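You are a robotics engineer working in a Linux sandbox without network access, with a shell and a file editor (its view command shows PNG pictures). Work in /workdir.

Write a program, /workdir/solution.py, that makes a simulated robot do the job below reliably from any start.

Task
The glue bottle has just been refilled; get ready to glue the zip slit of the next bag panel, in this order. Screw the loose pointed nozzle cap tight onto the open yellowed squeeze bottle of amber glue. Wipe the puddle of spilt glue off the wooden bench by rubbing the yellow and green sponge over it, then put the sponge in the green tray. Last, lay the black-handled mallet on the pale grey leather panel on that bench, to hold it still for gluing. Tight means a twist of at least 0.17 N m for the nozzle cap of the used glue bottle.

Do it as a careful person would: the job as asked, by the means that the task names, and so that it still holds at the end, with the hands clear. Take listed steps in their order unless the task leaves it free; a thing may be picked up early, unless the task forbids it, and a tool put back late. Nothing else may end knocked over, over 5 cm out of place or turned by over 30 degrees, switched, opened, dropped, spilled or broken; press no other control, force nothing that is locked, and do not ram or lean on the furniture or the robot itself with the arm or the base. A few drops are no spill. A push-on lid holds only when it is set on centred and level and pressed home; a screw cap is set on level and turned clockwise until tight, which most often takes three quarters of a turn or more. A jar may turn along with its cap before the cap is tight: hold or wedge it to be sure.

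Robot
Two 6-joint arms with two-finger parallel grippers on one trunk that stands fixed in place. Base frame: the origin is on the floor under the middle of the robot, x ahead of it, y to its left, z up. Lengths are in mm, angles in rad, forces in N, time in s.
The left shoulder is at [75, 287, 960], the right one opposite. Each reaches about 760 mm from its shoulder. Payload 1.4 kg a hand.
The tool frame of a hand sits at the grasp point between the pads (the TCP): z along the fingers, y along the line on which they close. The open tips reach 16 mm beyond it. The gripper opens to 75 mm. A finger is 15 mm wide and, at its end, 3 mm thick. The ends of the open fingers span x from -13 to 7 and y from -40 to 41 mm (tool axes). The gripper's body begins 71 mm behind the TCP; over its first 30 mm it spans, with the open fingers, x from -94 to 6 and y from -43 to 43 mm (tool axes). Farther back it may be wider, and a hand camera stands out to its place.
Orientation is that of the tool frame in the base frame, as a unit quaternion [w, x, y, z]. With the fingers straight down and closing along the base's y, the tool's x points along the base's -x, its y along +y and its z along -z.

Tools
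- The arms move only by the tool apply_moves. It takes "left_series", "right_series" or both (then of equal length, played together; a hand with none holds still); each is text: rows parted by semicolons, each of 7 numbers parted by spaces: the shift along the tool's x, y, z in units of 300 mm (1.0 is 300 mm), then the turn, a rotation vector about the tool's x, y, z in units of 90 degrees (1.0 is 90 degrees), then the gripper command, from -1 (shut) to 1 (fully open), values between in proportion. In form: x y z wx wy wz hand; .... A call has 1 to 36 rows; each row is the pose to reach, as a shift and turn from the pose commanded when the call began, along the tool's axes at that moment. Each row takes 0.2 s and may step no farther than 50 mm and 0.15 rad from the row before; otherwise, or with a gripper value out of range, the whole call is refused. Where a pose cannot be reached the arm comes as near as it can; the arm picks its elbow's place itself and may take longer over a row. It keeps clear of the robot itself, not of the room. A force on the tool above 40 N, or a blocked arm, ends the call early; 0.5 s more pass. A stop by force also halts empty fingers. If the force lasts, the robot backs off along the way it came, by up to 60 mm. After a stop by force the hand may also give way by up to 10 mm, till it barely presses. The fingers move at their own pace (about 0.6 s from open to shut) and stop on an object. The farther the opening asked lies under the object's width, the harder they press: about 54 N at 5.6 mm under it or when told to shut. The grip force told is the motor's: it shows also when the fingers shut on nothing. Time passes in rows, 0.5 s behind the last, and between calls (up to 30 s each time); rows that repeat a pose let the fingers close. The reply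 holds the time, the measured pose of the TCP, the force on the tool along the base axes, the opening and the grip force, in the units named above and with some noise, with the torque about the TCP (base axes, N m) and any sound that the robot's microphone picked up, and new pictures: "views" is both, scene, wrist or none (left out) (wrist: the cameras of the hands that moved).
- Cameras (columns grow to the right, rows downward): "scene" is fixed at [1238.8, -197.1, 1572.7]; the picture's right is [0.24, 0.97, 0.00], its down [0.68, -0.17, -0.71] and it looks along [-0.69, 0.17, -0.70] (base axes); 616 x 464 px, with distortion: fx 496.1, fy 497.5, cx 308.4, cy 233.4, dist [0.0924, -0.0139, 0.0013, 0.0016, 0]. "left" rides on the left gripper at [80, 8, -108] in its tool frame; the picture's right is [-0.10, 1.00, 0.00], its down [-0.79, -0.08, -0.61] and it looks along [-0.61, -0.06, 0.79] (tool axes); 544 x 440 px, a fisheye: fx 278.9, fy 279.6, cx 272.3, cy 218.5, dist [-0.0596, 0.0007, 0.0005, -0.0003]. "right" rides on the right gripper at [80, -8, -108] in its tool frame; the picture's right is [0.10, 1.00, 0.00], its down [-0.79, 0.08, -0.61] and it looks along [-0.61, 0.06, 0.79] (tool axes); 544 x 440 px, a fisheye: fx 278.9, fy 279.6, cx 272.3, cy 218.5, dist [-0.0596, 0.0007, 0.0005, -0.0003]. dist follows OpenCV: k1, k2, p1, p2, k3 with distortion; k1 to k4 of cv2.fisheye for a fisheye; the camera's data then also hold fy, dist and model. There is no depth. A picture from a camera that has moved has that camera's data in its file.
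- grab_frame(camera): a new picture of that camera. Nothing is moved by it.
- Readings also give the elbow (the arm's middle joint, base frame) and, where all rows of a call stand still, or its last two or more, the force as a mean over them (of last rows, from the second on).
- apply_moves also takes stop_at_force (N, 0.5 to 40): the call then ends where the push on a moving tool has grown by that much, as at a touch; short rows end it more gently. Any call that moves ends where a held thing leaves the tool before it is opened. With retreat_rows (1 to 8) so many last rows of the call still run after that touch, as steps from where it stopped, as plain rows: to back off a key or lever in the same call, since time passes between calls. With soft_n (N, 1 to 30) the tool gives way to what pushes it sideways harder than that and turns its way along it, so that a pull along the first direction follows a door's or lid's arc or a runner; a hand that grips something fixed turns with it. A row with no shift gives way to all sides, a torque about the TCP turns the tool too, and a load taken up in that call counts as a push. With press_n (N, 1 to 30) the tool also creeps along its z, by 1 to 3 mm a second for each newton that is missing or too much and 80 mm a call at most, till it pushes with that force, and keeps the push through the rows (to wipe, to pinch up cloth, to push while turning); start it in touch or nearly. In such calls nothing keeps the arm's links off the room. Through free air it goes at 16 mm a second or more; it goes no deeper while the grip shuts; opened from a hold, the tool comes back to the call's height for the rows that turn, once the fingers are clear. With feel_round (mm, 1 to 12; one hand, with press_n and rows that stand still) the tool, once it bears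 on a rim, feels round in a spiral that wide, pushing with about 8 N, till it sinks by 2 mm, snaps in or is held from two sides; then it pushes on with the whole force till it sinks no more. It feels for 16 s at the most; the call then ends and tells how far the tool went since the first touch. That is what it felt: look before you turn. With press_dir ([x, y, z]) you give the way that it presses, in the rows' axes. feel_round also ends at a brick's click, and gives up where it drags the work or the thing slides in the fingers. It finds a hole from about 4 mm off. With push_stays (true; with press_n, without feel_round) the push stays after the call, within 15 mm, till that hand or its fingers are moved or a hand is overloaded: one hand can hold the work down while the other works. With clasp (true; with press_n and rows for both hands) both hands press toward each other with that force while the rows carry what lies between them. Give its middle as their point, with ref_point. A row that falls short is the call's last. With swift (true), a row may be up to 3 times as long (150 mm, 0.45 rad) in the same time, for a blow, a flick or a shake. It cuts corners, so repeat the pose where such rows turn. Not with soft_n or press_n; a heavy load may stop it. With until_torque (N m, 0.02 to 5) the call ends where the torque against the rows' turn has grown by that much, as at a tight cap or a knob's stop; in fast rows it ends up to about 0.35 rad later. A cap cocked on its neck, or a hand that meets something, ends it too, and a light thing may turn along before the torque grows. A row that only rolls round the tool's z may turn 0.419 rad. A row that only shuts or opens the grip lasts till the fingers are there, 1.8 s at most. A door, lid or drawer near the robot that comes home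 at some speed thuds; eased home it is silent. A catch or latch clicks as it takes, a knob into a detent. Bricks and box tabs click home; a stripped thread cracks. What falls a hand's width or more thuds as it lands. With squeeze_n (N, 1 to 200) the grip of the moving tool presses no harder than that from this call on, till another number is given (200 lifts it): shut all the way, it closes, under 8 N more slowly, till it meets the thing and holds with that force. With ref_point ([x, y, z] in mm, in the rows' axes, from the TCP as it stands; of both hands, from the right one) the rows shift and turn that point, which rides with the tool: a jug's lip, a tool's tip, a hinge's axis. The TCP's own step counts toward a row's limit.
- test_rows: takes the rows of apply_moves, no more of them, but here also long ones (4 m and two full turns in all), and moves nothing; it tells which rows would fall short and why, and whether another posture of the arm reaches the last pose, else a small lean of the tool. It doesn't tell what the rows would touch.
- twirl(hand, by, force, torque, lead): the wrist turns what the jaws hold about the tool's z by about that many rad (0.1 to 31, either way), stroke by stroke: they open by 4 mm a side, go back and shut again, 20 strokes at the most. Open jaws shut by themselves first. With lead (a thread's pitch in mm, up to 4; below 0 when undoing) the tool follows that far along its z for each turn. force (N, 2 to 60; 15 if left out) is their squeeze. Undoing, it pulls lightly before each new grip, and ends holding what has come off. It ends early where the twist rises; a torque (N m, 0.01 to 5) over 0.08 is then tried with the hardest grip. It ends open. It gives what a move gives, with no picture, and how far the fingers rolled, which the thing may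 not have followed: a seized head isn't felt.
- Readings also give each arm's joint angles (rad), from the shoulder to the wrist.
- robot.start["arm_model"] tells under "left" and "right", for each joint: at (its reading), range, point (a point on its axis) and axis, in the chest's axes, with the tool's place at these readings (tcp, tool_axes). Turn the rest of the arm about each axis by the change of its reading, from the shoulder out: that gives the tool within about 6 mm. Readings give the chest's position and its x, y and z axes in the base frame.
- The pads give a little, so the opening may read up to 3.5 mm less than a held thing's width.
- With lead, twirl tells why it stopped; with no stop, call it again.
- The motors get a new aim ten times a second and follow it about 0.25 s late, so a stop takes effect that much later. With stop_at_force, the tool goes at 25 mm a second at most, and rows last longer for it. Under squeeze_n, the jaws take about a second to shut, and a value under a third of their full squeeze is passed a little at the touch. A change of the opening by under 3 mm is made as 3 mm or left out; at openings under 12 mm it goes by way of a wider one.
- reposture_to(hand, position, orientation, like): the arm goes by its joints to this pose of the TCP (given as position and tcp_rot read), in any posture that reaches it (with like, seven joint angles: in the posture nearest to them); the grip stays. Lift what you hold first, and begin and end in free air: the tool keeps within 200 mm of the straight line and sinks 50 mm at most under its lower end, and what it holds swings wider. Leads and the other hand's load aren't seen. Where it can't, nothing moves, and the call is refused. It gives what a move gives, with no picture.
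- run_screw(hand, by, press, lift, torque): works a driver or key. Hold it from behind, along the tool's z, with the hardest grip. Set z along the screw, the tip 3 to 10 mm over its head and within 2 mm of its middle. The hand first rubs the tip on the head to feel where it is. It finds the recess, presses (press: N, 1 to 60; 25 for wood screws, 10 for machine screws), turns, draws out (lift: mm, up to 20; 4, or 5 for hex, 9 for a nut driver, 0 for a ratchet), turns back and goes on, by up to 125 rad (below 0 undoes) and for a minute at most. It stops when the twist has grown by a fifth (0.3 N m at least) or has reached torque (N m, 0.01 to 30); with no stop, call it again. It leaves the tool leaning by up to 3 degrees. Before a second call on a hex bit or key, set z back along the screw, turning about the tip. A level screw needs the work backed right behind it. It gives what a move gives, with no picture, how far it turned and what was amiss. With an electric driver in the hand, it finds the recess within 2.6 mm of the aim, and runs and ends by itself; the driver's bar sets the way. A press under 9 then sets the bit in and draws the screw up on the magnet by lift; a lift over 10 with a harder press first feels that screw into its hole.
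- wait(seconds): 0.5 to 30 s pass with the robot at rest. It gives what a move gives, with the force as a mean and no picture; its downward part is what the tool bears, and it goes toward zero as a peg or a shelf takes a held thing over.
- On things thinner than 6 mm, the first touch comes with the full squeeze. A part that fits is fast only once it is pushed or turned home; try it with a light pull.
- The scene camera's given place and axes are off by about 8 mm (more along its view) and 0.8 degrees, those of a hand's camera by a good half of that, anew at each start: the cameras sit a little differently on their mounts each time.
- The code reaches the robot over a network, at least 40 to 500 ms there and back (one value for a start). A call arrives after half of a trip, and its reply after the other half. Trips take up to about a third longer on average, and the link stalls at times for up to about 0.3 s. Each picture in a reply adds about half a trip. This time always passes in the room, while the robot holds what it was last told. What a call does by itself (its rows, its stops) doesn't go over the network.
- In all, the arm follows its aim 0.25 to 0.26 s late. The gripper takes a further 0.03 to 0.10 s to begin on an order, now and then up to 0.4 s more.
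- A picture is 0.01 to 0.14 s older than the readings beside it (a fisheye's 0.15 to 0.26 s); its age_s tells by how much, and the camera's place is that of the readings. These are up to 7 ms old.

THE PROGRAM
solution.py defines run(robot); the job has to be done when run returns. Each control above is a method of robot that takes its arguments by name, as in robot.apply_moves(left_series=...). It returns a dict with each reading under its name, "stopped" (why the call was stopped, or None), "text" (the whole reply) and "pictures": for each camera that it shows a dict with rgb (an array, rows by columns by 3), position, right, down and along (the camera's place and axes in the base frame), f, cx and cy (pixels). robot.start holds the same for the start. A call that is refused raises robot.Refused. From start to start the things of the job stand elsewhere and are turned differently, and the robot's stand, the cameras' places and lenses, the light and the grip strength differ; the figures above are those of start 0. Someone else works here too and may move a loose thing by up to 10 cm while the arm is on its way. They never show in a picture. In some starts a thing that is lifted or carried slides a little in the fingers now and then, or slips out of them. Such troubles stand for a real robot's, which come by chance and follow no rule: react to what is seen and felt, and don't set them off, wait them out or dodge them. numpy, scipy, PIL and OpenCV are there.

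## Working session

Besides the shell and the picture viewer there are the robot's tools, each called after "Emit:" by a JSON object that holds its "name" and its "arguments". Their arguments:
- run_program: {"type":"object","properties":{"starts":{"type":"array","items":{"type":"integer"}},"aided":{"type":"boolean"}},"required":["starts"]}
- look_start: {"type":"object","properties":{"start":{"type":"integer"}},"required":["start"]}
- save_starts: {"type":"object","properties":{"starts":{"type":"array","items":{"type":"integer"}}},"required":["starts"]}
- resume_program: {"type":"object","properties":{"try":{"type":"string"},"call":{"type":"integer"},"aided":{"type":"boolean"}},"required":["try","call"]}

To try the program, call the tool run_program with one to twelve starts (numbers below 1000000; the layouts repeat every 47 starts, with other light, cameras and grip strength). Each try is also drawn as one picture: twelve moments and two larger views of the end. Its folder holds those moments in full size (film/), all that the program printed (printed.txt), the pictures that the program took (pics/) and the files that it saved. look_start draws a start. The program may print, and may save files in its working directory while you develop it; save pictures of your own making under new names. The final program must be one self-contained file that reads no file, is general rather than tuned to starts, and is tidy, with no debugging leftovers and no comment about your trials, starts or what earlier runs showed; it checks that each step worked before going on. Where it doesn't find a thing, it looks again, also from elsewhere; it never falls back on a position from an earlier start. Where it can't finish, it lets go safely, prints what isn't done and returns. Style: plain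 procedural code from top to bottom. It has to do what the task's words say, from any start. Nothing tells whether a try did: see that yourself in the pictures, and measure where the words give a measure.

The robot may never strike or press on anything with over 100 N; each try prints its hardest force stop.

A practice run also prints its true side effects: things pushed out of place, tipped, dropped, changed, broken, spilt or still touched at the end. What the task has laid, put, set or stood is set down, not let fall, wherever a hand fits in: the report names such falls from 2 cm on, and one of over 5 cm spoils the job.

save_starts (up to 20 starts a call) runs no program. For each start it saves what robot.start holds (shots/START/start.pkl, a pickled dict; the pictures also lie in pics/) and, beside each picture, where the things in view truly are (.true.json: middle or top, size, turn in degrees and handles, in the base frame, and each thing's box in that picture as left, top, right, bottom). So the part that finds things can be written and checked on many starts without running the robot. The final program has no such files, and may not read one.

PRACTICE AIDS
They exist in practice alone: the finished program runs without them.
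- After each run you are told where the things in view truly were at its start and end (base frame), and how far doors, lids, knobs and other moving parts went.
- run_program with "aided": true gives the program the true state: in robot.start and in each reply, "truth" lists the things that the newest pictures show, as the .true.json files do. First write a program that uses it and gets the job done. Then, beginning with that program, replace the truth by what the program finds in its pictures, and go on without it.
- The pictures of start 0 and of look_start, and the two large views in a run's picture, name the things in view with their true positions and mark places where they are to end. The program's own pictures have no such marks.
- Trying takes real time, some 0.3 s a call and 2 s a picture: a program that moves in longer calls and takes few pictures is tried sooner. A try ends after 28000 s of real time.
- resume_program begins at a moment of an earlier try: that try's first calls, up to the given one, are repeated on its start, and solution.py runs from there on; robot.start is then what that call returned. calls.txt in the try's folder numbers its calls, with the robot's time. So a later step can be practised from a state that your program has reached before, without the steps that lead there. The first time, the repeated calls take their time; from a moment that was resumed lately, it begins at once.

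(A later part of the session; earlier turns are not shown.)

```bash
cd /workdir && wc -l src/*.py && cat build.sh && cat src/a_core.py src/b_body.py
```

```text
  299 src/a_core.py
   89 src/b_body.py
  118 src/c_move.py
  144 src/d_look.py
   27 src/dev.py
   66 src/devrun.py
  268 src/e_find.py
   22 src/exp.py
   47 src/exp_cap.py
   23 src/exp_head.py
   62 src/exp_twist.py
  220 src/f_plan.py
  436 src/g_steps.py
 1821 total
cd /workdir; if [ "$1" = exp ]; then cat src/[a-f]_*.py $(ls src/g_*.py 2>/dev/null) src/dev.py src/exp.py > solution.py; elif [ "$1" = dev ]; then cat src/[a-g]_*.py src/dev.py src/devrun.py > solution.py; else cat src/[a-g]_*.py > solution.py; fi; python -m py_compile solution.py
"""Cap the glue bottle, wipe up the spilt glue, and weight the leather panel with the mallet.

The arms' readings are some degrees off, so every picture is first located against the grain of
the bench top. All places below are in that bench map's frame (mm, close to the base frame).
"""
import copy
import itertools
from types import SimpleNamespace

import cv2
import numpy as np
from scipy.optimize import least_squares, minimize
from scipy.spatial.distance import cdist
from scipy.spatial.transform import Rotation

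cv2.setNumThreads(1)

BENCH = 760.0                      # height of the bench top
UP = np.array([0.0, 0.0, 1.0])
FINGERS_DOWN = np.diag([-1.0, 1.0, -1.0])
JOINTS = [0, 1, 3, 4, 5, 6]        # the six real joints among the seven that are read
OPEN_TIPS = np.array([[7.0, -39.3, 16.0], [7.0, 39.3, 16.0]])   # tool frame, corners facing the camera

CELL = 1.5                         # mm per cell of the bench map
MAP_X, MAP_Y = np.arange(230, 1020, CELL), np.arange(-780, 680, CELL)
MAP_XY = np.stack(np.meshgrid(MAP_X, MAP_Y, indexing="ij"), -1).astype(np.float32)

world = SimpleNamespace(robot=None, read={}, arms={}, scene=None, grain=None, weight=None, things={}, glue=None)


class Trouble(Exception):
    """A step cannot be finished."""


# ---------------------------------------------------------------- geometry and cameras

def turn(vector):
    return Rotation.from_rotvec(vector).as_matrix()


def rotvec(R):
    return Rotation.from_matrix(R).as_rotvec()


def unit(v):
    return np.asarray(v, float) / (np.linalg.norm(v, axis=-1, keepdims=True) + 1e-12)


def heading(angle):
    return np.array([np.cos(angle), np.sin(angle)])


def direction(v):
    return np.arctan2(v[1], v[0])


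def wrapped(angle, period=2 * np.pi):
    return (angle + period / 2) % period - period / 2


def spin(xy, angle):
    return np.asarray(xy)[..., :2] @ np.array([[np.cos(angle), np.sin(angle)], [-np.sin(angle), np.cos(angle)]])


def at(xy, height):
    """The point(s) at that height over the bench."""
    xy = np.asarray(xy)[..., :2]
    return np.concatenate([xy, np.full(xy.shape[:-1] + (1,), BENCH + height, np.float32)], -1)


def hand_axes(yaw, lean=0.0, toward=None):
    """Fingers down with the hand's body toward yaw, then tips swung out by lean toward a heading."""
    toward = yaw if toward is None else toward
    return turn(lean * np.array([np.sin(toward), -np.cos(toward), 0])) @ turn(yaw * UP) @ FINGERS_DOWN


def to_pixels(view, X):
    """Pixels of points given in the camera's own axes."""
    d = view.dist
    if view.fisheye:
        r = np.hypot(X[..., 0], X[..., 1]) + 1e-6
        t = np.arctan2(r, X[..., 2])
        s = t * t
        k = t * (1 + s * (d[0] + s * (d[1] + s * (d[2] + s * d[3])))) / r
        x, y = X[..., 0] * k, X[..., 1] * k
    else:
        z = np.maximum(X[..., 2], 1.0)
        a, b = np.clip(X[..., 0] / z, -1.5, 1.5), np.clip(X[..., 1] / z, -1.5, 1.5)
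        s = np.minimum(a * a + b * b, 1.5)
        k = 1 + s * (d[0] + s * (d[1] + s * d[4]))
        x = a * k + 2 * d[2] * a * b + d[3] * (s + 2 * a * a)
        y = b * k + d[2] * (s + 2 * b * b) + 2 * d[3] * a * b
    return np.stack([view.fx * x + view.cx, view.fy * y + view.cy], -1)


def project(view, X):
    X = np.asarray(X, np.float32)
    return to_pixels(view, (X - view.p.astype(np.float32)) @ view.R.astype(np.float32))


def sample(image, uv, outside=0.0):
    """The image's values at these pixels, interpolated."""
    flat = np.asarray(uv, np.float32).reshape(-1, 2)
    grid = np.resize(flat, (len(flat) // 1024 + 1, 1024, 2))
    out = cv2.remap(image, grid, None, cv2.INTER_LINEAR, borderMode=cv2.BORDER_CONSTANT, borderValue=(outside,) * 4)
    return out.reshape((-1,) + image.shape[2:])[:len(flat)].reshape(uv.shape[:-1] + image.shape[2:])


def on_bench(rays, p, R):
    """Where rays (camera axes) from a camera at p, R meet the bench top."""
    v = rays @ R.T
    return p[:2] + v[:, :2] * ((BENCH - p[2]) / np.minimum(v[:, 2], -0.02))[:, None]


def rays_to(view, xy):
    return unit((at(xy, 0) - view.p) @ view.R)


def nudged(p, R, x):
    """A pose shifted by x[:3] and turned by x[3:], given as mm at a radius of 200 mm."""
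    return p + x[:3], turn(x[3:] / 200) @ R


def pose_gap(p, R, p0, R0):
    return np.r_[p - p0, 200 * rotvec(R @ R0.T)]


def make_view(picture, name):
    """A picture with its lens, its pose as told, and its colours relative to the bench's."""
    u, _, vt = np.linalg.svd(np.array([picture["right"], picture["down"], picture["along"]], float).T)
    view = SimpleNamespace(name=name, rgb=picture["rgb"], p=np.array(picture["position"], float), R=u @ vt,
                           fx=picture["f"], fy=picture.get("fy", picture["f"]), cx=picture["cx"], cy=picture["cy"],
                           dist=[float(d) for d in picture.get("dist", [0] * 5)],
                           fisheye=picture.get("model") == "fisheye", located=False)
    soft = np.log(cv2.GaussianBlur(view.rgb.astype(np.float32), (0, 0), 0.8) + 6)
    red, yellow, light = soft[..., 0] - soft[..., 1], soft[..., 1] - soft[..., 2], soft[..., 1]
    tan = (red > 0.03) & (red < 0.38) & (yellow > 0.2) & (yellow < 0.75) & (soft[..., 0] > np.log(120))
    if tan.sum() < 500:
        tan = light > np.median(light)
    view.red, view.yellow, view.light = (c - np.median(c[tan]) for c in (red, yellow, light))
    view.wood = (np.abs(view.red) < 0.07) & (np.abs(view.yellow) < 0.1) & (view.light > -0.5)
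    return view


# ---------------------------------------------------------------- locating a camera by the bench's grain

def grain_of(view):
    """The bench's grain as this view shows it from above, and how finely it shows each cell."""
    X = at(MAP_XY, 0)
    uv = project(view, X)
    far2 = ((X - view.p.astype(np.float32)) ** 2).sum(-1)
    pixel = far2 / (view.fx * float(view.p[2] - BENCH))
    wood = cv2.erode(view.wood.astype(np.uint8), np.ones((5, 5), np.uint8)).astype(np.float32)
    seen = ((sample(wood, uv) > 0.9) & (pixel < 6)).astype(np.float32)
    grey = np.log(view.rgb.astype(np.float32).mean(2) + 4)
    grey = sample(cv2.GaussianBlur(grey, (0, 0), 0.6), uv) * seen
    fine, broad = (cv2.GaussianBlur(grey, (0, 0), s) / (cv2.GaussianBlur(seen, (0, 0), s) + 1e-6) for s in (0.9, 4))
    grain = (fine - broad) * seen
    spread = 1.48 * np.median(np.abs(grain[seen > 0])) if seen.any() else 1.0
    grain = np.clip(grain / (spread + 1e-6), -3, 3)
    seen *= cv2.dilate(cv2.GaussianBlur(np.abs(grain), (0, 0), 1.5), np.ones((5, 5), np.uint8)) < 1.9   # no shadow rims
    return grain * seen, seen / (2 + pixel ** 2)


def match_grain(a, seen_a, b, seen_b, reach, stride=18):
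    """Places in map a, and the places within reach cells of them where map b shows the same grain."""
    half = 15
    w = half + reach
    cover = [cv2.blur((s > 0).astype(np.float32), (2 * half + 1,) * 2) for s in (seen_a, seen_b)]
    pairs = []
    for i, j in itertools.product(range(w, a.shape[0] - w, stride), range(w, a.shape[1] - w, stride)):
        if cover[0][i, j] < 0.65 or cover[1][i, j] < 0.55:
            continue
        s = cv2.matchTemplate(b[i - w:i + w + 1, j - w:j + w + 1], a[i - half:i + half + 1, j - half:j + half + 1],
                              cv2.TM_CCORR_NORMED)
        m, n = np.unravel_index(s.argmax(), s.shape)
        if s[m, n] > 0.28 and min(m, n) > 0 and max(m, n) < 2 * reach:
            peak = [0.5 * (lo - hi) / (lo - 2 * s[m, n] + hi - 1e-9)
                    for lo, hi in ((s[m - 1, n], s[m + 1, n]), (s[m, n - 1], s[m, n + 1]))]
            pairs.append([MAP_XY[i, j], MAP_XY[i, j] + CELL * (np.array([m, n]) + peak - reach)])
    pairs = np.array(pairs, float).reshape(-1, 2, 2)
    return pairs[:, 0], pairs[:, 1]


def fit_to_map(view, reach):
    """Move the view's pose till its grain lies on the map's. Tells whether that succeeded."""
    for k, cells in enumerate((reach, 5, 3)):
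        here, there = match_grain(*grain_of(view), world.grain, world.weight, cells, 18 if k == 0 else 13)
        if len(here) < 10:
            return False
        if k == 0:
            _, agree = cv2.findHomography(here, there, cv2.RANSAC, 2.5, maxIters=4000)
            if agree is None or agree.sum() < max(9, 0.2 * len(here)):
                return False
            here, there = here[agree.ravel() > 0], there[agree.ravel() > 0]
        rays = rays_to(view, here)
        fit = least_squares(lambda x: np.r_[(on_bench(rays, *nudged(view.p, view.R, x)) - there).ravel(), 0.02 * x],
                            np.zeros(6), loss="soft_l1" if k == 0 else "cauchy", f_scale=0.7)
        view.p, view.R = nudged(view.p, view.R, fit.x)
    view.support = int((np.linalg.norm(fit.fun[:-6].reshape(-1, 2), axis=1) < 1.3).sum())
    return view.support >= max(16, 0.4 * len(here))


def locate(view, widely=False):
    """Find the view's true pose from the one it has; widely, also from guesses some degrees away."""
    p, R = view.p, view.R
    guesses = sorted(itertools.product((0, -1, 1), repeat=3), key=np.linalg.norm) if widely else [(0, 0, 0)]
    for guess in guesses:
        view.p, view.R = p, turn(np.radians([3.5, 3.5, 5]) * guess) @ R
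        if fit_to_map(view, 26 if widely else 14):
            view.located = True
            return True
    view.p, view.R = p, R
    return False


def add_to_map(view):
    grain, weight = grain_of(view)
    total = world.weight + weight
    world.grain = (world.grain * world.weight + grain * weight) / (total + 1e-9)
    world.weight = total


# ---------------------------------------------------------------- the arms' kinematics

def make_arm(name, start):
    model = start["arm_model"][name]
    C, c = np.array(start["chest axes"]).T, np.array(start["chest position"])
    u, _, vt = np.linalg.svd(C @ np.array(model["tool_axes"]).T)
    arm = SimpleNamespace(name=name, zero=np.array(model["at"])[JOINTS], limits=np.array(model["range"])[JOINTS],
                          points=np.array(model["point"])[JOINTS] @ C.T + c,
                          axes=unit(np.array(model["axis"])[JOINTS] @ C.T), tcp=C @ model["tcp"] + c, tool=u @ vt,
                          bias=np.zeros(6), grip=1.0, load=None, burden=0.0)
    arm.aim = read_pose(arm)
    view = make_view(start["pictures"][name], name)
    arm.lens_p, arm.lens_R = arm.aim[1].T @ (view.p - arm.aim[0]), arm.aim[1].T @ view.R
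    return arm


def chain(arm, q):
    """The tool's place and axes at these joint angles, and each joint's point and axis."""
    R, t, points, axes = np.eye(3), np.zeros(3), [], []
    for step, point, axis in zip(turn(arm.axes * (q - arm.zero)[:, None]), arm.points, arm.axes):
        points.append(R @ point + t)
        axes.append(R @ axis)
        t, R = t + R @ (point - step @ point), R @ step
    return R @ arm.tcp + t, R @ arm.tool, np.array(points), np.array(axes)


def bearing(arm, p):
    return direction(p[:2] - arm.points[0, :2])


def joints_for(arm, p, R, margin=0.06):
    """True joint angles for a pose, elbow up and clear of the limits, or None."""
    low, high = (arm.limits + arm.bias[:, None] + [margin, -margin]).T
    low[2] = max(low[2], 0.38)
    q = np.array([bearing(arm, p) * arm.axes[0, 2], 0.7, 1.3, 0.7, 1.57, 0.0])
    before = np.inf
    for k in range(40):
        p0, R0, points, axes = chain(arm, q)
        gap = pose_gap(p, R, p0, R0)
        size = np.linalg.norm(gap)
        if size < 0.05:
            return q
        if k > 6 and size > 0.97 * before:
            break
        J = np.vstack([np.cross(axes, p0 - points).T, 200 * axes.T])
        step = np.linalg.solve(J.T @ J + 20 * np.eye(6), J.T @ gap)
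        q, before = np.clip(q + step * min(1, 0.5 / np.abs(step).max()), low, high), size
    return None


def read_joints(arm):
    return np.array(world.read[arm.name + "_joint angles"])[JOINTS]


def true_joints(arm):
    return read_joints(arm) + arm.bias


def read_pose(arm):
    w, x, y, z = world.read[arm.name + "_tcp_rot"]
    return np.array(world.read[arm.name + "_position"]), Rotation.from_quat([x, y, z, w]).as_matrix()


def tool_pose(arm):
    """Where the tool truly is: the reading, corrected by the joints' known bias."""
    q = read_joints(arm)
    p, R = chain(arm, q + arm.bias)[:2]
    return read_pose(arm)[0] + p - chain(arm, q)[0], R


def camera_pose(arm, p, R):
    return p + R @ arm.lens_p, R @ arm.lens_R


def opening(arm):
    return world.read[arm.name + "_opening"]


# ---------------------------------------------------------------- the robot's body and what stands in its way

# Each thing as upright blocks in its own frame: x, y, half length, half width, corner radius, height.
BLOCKS = {"bottle": [(0, 0, 32, 32, 32, 90), (0, 0, 24, 24, 24, 98), (0, 0, 16, 16, 16, 121)],
          "cap": [(0, 0, 16, 16, 16, 15), (0, 0, 5, 5, 5, 67)],
          "sponge": [(0, 0, 46, 31, 8, 32)],
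          "tray": [(0, 0, 91, 91, 8, 25)],
          "panel": [(0, 0, 107, 72, 14, 5)],
          "mallet": [(-109, 0, 15.5, 42.5, 6, 32), (-52, 0, 43, 6.5, 0, 22), (57, 0, 68, 11.5, 8, 28)]}


def outside(xy, blocks):
    """Distance of points from each block's footprint, below 0 inside it."""
    blocks = np.asarray(blocks, float)
    d = np.abs(xy[..., None, :] - blocks[:, :2]) - blocks[:, 2:4] + blocks[:, 4:5]
    return np.linalg.norm(np.maximum(d, 0), axis=-1) + np.minimum(d.max(-1), 0) - blocks[:, 4]


def hand_balls(arm, width, grasp=None):
    """Balls (x, y, z, radius; tool frame) round the hand at this opening and round what it holds in this grasp.

    A fifth number is 1 for the parts that are meant to touch things: the fingers and the load.
    """
    side = 1 if arm.name == "left" else -1
    balls = [(x, y, -80, 21, 0) for x in (-77, -55, -33, -11) for y in (-26, 0, 26)]
    balls += [(-44, 0, -105, 32, 0), (-44, 0, -135, 34, 0), (84, side * 8, -115, 17, 0)]
    balls += [(x, side * 8, -114, 8, 0) for x in (5, 20, 35, 50, 65)]
    for side in (-1, 1):
        balls += [(x, side * (width / 2 + 10), -51, 11, 0) for x in range(-82, 0, 16)]
        for z in (14, 9, 2, -7, -19, -33):
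            r, back = 1.5 + (16 - z) * 0.147, 13 + (16 - z) * 0.55
            balls += [(x, side * (width / 2 + r), z, r, 1) for x in np.linspace(r - back, 8 - r, 4)]
    for x, y, length, across, _, height in BLOCKS[grasp.name] if grasp else []:
        r = min(length, across, height / 2)
        spots = (np.linspace(r - half, half - r, int(1.4 * half / r)) for half in (length, across))
        balls += [(*([x + u, y + v, height - r] - grasp.p) @ grasp.R, r, 1) for u, v in itertools.product(*spots)]
    return np.array(balls, float)


def own_balls(arm):
    return hand_balls(arm, opening(arm), arm.load)


def body_balls(arm, q, hand):
    """The hand's balls and more round the arm, in the base frame, at these true joint angles."""
    p, R, points, axes = chain(arm, q)
    wrist = points[5] - 35 * R[:, 2]
    elbow = points[2] + 35 * np.cross(unit(points[3] - points[2]), axes[2])
    links = [np.linspace([*wrist, 36, 0], [*wrist + 1.7 * (points[4] - wrist), 39, 0], 3),
             np.linspace([*wrist, 36, 0], [*points[3], 40, 0], 3)[1:],
             np.linspace([*points[3], 40, 0], [*elbow, 48, 0], 7)[1:],
             np.linspace([*points[2], 50, 0], [*points[1], 44, 0], 6)[1:]]
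    return np.vstack([np.c_[hand[:, :3] @ R.T + p, hand[:, 3:]]] + links)


def other_balls(arm):
    other = world.arms["left" if arm.name == "right" else "right"]
    return body_balls(other, true_joints(other), own_balls(other))


def gap_between(a, b):
    return (cdist(a[:, :3], b[:, :3]) - a[:, 3:4] - b[:, 3]).min()


def clearance(balls, touching=()):
    """Least gap between balls and the bench or the things; fingers and load may meet the ones named."""
    rigid = balls[balls[:, 4] == 0]
    part = rigid if "bench" in touching else balls
    gaps = [(part[:, 2] - part[:, 3]).min() - BENCH]
    for thing in world.things.values():
        part = rigid if thing.name in touching else balls
        beside = outside(spin(part[:, :2] - thing.xy, -thing.yaw), BLOCKS[thing.name])
        above = part[:, 2:3] - BENCH - thing.base - np.array(BLOCKS[thing.name])[:, 5]
        gaps.append((np.hypot(beside.clip(0), above.clip(0)) + np.maximum(beside, above).clip(None, 0) - part[:, 3:4]).min())
    return min(gaps)


def room(arm, poses, hand, touching=()):
    """Least clearance of the arm over these poses; far below 0 if one of them is out of reach."""
    least = np.inf
    for p, R in poses:
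        q = joints_for(arm, p, R)
        if q is None:
            return -1000.0
        balls = body_balls(arm, q, hand)
        least = min(least, clearance(balls, touching), gap_between(balls, other_balls(arm)))
    return least
```

```bash
cd /workdir && cat src/c_move.py src/d_look.py
```

```text
# ---------------------------------------------------------------- moving

STIFFNESS = np.array([70, 70, 70, 20, 20, 20.0])      # of the joints, N m per rad
DRAG = np.array([2, 9, 6, 4, 2, 3]) / 1000            # rad by which friction makes each joint trail


def note(reply):
    world.read.update({key: value for key, value in reply.items() if key != "pictures"})
    return reply


def play(arm, poses, **options):
    """Send poses (as the arm reads them) as rows, in as many calls as it takes."""
    for first in range(0, len(poses), 36):
        p0, R0 = arm.aim
        rows = [np.r_[R0.T @ (p - p0) / 300, rotvec(R0.T @ R) / (np.pi / 2), arm.grip]
                for p, R in poses[first:first + 36]]
        text = "; ".join(" ".join(f"{v:.5f}" for v in row) for row in rows)
        stopped = note(world.robot.apply_moves(**{arm.name + "_series": text}, **options))["stopped"]
        arm.aim = read_pose(arm) if stopped else poses[first:first + 36][-1]
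        if stopped:
            raise Trouble(f"the {arm.name} arm stopped: {stopped}")


def set_grip(arm, width, squeeze=200):
    """Open or shut the fingers to a width in mm (0 shuts them on whatever is there)."""
    arm.grip = 2 * width / 75 - 1
    play(arm, [arm.aim] * 4, squeeze_n=squeeze)


def between(start, end, step):
    """Poses along the straight line from one pose to another, without the first."""
    shift, twist = end[0] - start[0], rotvec(end[1] @ start[1].T)
    n = int(max(np.linalg.norm(shift) / step, np.linalg.norm(twist) / min(0.13, step / 150))) + 1
    return [(start[0] + shift * k / n, turn(twist * k / n) @ start[1]) for k in range(1, n + 1)]


def need_joints(arm, p, R):
    q = joints_for(arm, p, R, 0.02)
    if q is None:
        raise Trouble(f"the {arm.name} hand cannot reach {np.round(p)}")
    return q


def give(arm, q, force=(0, 0, 0)):
    """How far beyond q the soft joints have to be aimed to bear the load and to press with a force."""
    p, _, points, axes = chain(arm, q)
    return np.cross(axes, p - points) @ (force + arm.burden * UP) / 1000 / STIFFNESS


def go(arm, aims, step):
    """Aim the joints at these true angles in turn, by straight lines in rows of at most step mm."""
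    poses = [arm.aim]
    for q in aims:
        poses += between(poses[-1], chain(arm, q - arm.bias)[:2], step)
    play(arm, poses[1:] + poses[-1:])


def steer(arm, p, R):
    """Step to a pose near by. What friction and load made the arm miss by last time is allowed for."""
    q, now = need_joints(arm, p, R), true_joints(arm)
    aimed = joints_for(arm, *arm.aim, -0.3)
    lag = (0 if aimed is None else aimed - read_joints(arm)) - give(arm, now)
    way = np.sign(q - now) * (np.abs(q - now) > 0.0008)
    lag = np.where((way == 0) | (way * lag > DRAG), lag, way * DRAG)
    go(arm, [q + lag + give(arm, q)], 15)


def drive(arm, poses, press=0.0, rub=0.0, step=20):
    """Follow poses while pressing down with so many newtons, and pushing along the way with rub."""
    qs, aims = [true_joints(arm)] + [need_joints(arm, *pose) for pose in poses], []
    for a, b in zip(qs, qs[1:]):
        along = (chain(arm, b)[0] - chain(arm, a)[0]) * [1, 1, 0]
        force = rub * along / max(3.0, np.linalg.norm(along)) - press * UP
        aims.append(b + give(arm, b, force) + DRAG * np.clip((b - a) / 0.002, -1, 1))
    go(arm, aims, step)


def joint_line(arm, a, b, step):
    """Joint angles from a to b, without a, so close that tool and load move about step mm from one to the next."""
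    n = int(np.abs(b - a) @ [600, 500, 400, 280, 230, 150] * 0.6 / step) + 1
    return np.linspace(a, b, n + 1)[1:]


def route(arm, start, goal, hand):
    """The lowest clear way between two postures, as the postures at its corners, and the least gap on it."""
    others = other_balls(arm)

    def gap(q):
        balls = body_balls(arm, q, hand)
        return min(clearance(balls), gap_between(balls, others))

    ends = [(gap(q), chain(arm, q)[0]) for q in (start, goal)]
    best = (-np.inf, None, -np.inf)
    for lift in (0, 0.07, 0.14, 0.22, 0.3, 0.4, 0.52, 0.65):
        corners = [q - [0, lift, 0, 0, 0, 0] for q in (start, goal) if lift] + [goal]
        path = np.vstack([joint_line(arm, a, b, 14) for a, b in zip([start] + corners, corners)])
        gaps = np.array([gap(q) for q in path])
        wanted = [min(32, *(g + 0.15 * np.linalg.norm(chain(arm, q)[0] - p) for g, p in ends)) - 4 for q in path]
        best = max(best, ((gaps - wanted).min(), corners, gaps.min()), key=lambda way: way[0])
        if best[0] >= 0:
            break
    return best[1:]


def travel(arm, p, R):
    """Go to a pose by a way that keeps clear of everything."""
    start = true_joints(arm)
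    corners, gap = route(arm, start, need_joints(arm, p, R), own_balls(arm))
    if gap < min(2.0, clearance(body_balls(arm, start, own_balls(arm))) - 3):
        raise Trouble(f"the {arm.name} hand finds no clear way to {np.round(p)}")
    aims = []
    for a, b in zip([start] + corners, corners):
        aims += [q + give(arm, q) for q in joint_line(arm, a, b, 22 if arm.load else 34)]
        aims += aims[-1:] * 2
    go(arm, aims, 48)


# ---------------------------------------------------------------- looking

# Where each hand looks over the bench from, as x, y, yaw and lean in degrees. It rests at the last place.
LOOKOUTS = {"left": [(400, 80, -25, 12), (500, 220, 10, 28), (380, 380, 0, 10)],
            "right": [(400, -100, 25, 12), (520, -220, -10, 30), (400, -440, -5, 12)]}


def go_to_lookout(arm, index=-1):
    x, y, yaw, lean = LOOKOUTS[arm.name][index]
    travel(arm, at([x, y], 235), hand_axes(np.radians(yaw), np.radians(lean)))


def view_of(reply, name):
    """The view from a reply's picture, with both arms' postures at that moment."""
    view = make_view(reply["pictures"][name], name)
    view.bodies = {arm.name: (read_joints(arm), own_balls(arm)) for arm in world.arms.values()}
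    return view


def snap(arm):
    """A picture from the hand's camera, posed by the arm's readings."""
    view = view_of(world.robot.grab_frame(camera=arm.name), arm.name)
    view.q = read_joints(arm)
    view.p, view.R = camera_pose(arm, *tool_pose(arm))
    return view


def learn_bias(arm, view):
    """Change the joints' bias, as little as will do, so that the readings agree with a located view."""
    shift = read_pose(arm)[0] - chain(arm, read_joints(arm))[0]

    def gaps(x):
        p, R = chain(arm, view.q + arm.bias + x / 200)[:2]
        return np.r_[pose_gap(view.p, view.R, *camera_pose(arm, p + shift, R)), 0.08 * x]

    arm.bias = arm.bias + least_squares(gaps, np.zeros(6)).x / 200


def look(arm):
    """A located picture from the hand's camera; it also brings the arm's bias up to date."""
    view = snap(arm)
    if locate(view):
        learn_bias(arm, view)
    return sort_pixels(view)


def look_from_scene():
    view = view_of(world.robot.grab_frame(camera="scene"), "scene")
    view.p, view.R, view.located = world.scene.p, world.scene.R, True
    return sort_pixels(view)


def fingertip(red, guess):
    """The pixel of the dark fingertip that points up the picture near a guess, or None."""
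    u0, v0 = int(guess[0]) - 32, int(guess[1]) - 30
    patch = cv2.resize(red[v0:v0 + 76, u0:u0 + 65], None, fx=4, fy=4, interpolation=cv2.INTER_CUBIC)
    dark = patch < np.mean(np.percentile(patch, [5, 80]))
    n, labels, stats, _ = cv2.connectedComponentsWithStats(dark.astype(np.uint8))
    if n < 2:
        return None
    rows, columns = np.nonzero(labels == 1 + stats[1:, cv2.CC_STAT_AREA].argmax())
    top = rows.min()
    if top < 8 or not 30 < (rows == top + 40).sum() < 70:
        return None
    return np.array([u0 + (columns[rows < top + 12].mean() + 0.5) / 4 - 0.5, v0 + top / 4 - 0.5])


def find_camera_mount(arm, views):
    """Place the hand's camera on the tool by where it sees its own open fingertips."""
    def tips_from(lens_p):
        return to_pixels(views[0], (OPEN_TIPS - lens_p) @ arm.lens_R)

    reds = [view.rgb[..., 0].astype(np.float32) for view in views]
    tips = []
    for guess in tips_from(arm.lens_p):
        found = [tip for tip in (fingertip(red, guess) for red in reds + [np.max(reds, 0)]) if tip is not None]
        if not found:
            raise Trouble(f"the {arm.name} camera does not show its fingertips")
        tips.append(np.median(found, 0))
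    arm.lens_p = least_squares(lambda p: (tips_from(p) - tips).ravel(), arm.lens_p).x


def adjust_survey(views):
    """Refine the poses of all survey pictures and the arms' biases together, then redraw the map."""
    grains = [grain_of(view) for view in views]
    links = []
    for i, j in itertools.combinations(range(len(views)), 2):
        here, there = match_grain(*grains[i], *grains[j], 4, 24)
        if len(here) > 5:
            links.append((i, j, rays_to(views[i], here), rays_to(views[j], there)))
    arms = list(world.arms.values())

    def gaps(x):
        x = x.reshape(-1, 6)
        poses = [nudged(view.p, view.R, d) for view, d in zip(views, x)]
        scale = np.mean([(view.p[2] - BENCH) / (p[2] - BENCH) for view, (p, _) in zip(views, poses)])
        out = [scale * (on_bench(a, *poses[i]) - on_bench(b, *poses[j])).ravel() for i, j, a, b in links]
        out = [np.sign(e) * np.sqrt(np.log1p((e / 0.5) ** 2)) for e in out] + [0.1 * x[0]]
        for arm, bias in zip(arms, x[-2:]):
            out.append(bias / 8)
            out += [1.5 * pose_gap(*pose, *camera_pose(arm, *chain(arm, view.q + bias / 200)[:2]))
                    for view, pose in zip(views, poses) if view.name == arm.name]
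        return np.concatenate(out)

    start = np.r_[np.zeros(6 * len(views)), 200 * arms[0].bias, 200 * arms[1].bias]
    x = least_squares(gaps, start, ftol=1e-5, max_nfev=25).x.reshape(-1, 6)
    for arm, bias in zip(arms, x[-2:]):
        arm.bias = bias / 200
    world.weight = np.zeros_like(world.weight)
    for view, d in zip(views, x):
        view.p, view.R = nudged(view.p, view.R, d)
        add_to_map(view)


def survey():
    """Look over the bench with all three cameras, map its grain and calibrate both arms."""
    start = world.robot.start
    note(start)
    world.arms = {name: make_arm(name, start) for name in ("left", "right")}
    world.scene = view_of(start, "scene")
    world.grain, world.weight = grain_of(world.scene)
    waiting = []
    for arm in world.arms.values():
        views = []
        for index in range(3):
            go_to_lookout(arm, index)
            views.append(snap(arm))
        find_camera_mount(arm, views)
        waiting += views
    done = [world.scene]
    for widely in (False, True, False, True):
        for view in [view for view in waiting if not view.located]:
            arm = world.arms[view.name]
            view.p, view.R = camera_pose(arm, *chain(arm, view.q + arm.bias)[:2])
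            if locate(view) or (widely and locate(view, True)):
                learn_bias(arm, view)
                add_to_map(view)
                done.append(view)
    if {view.name for view in done} != {"scene", "left", "right"}:
        raise Trouble("the hand cameras could not be located over the bench")
    adjust_survey(done)
    return [sort_pixels(view) for view in done]
```

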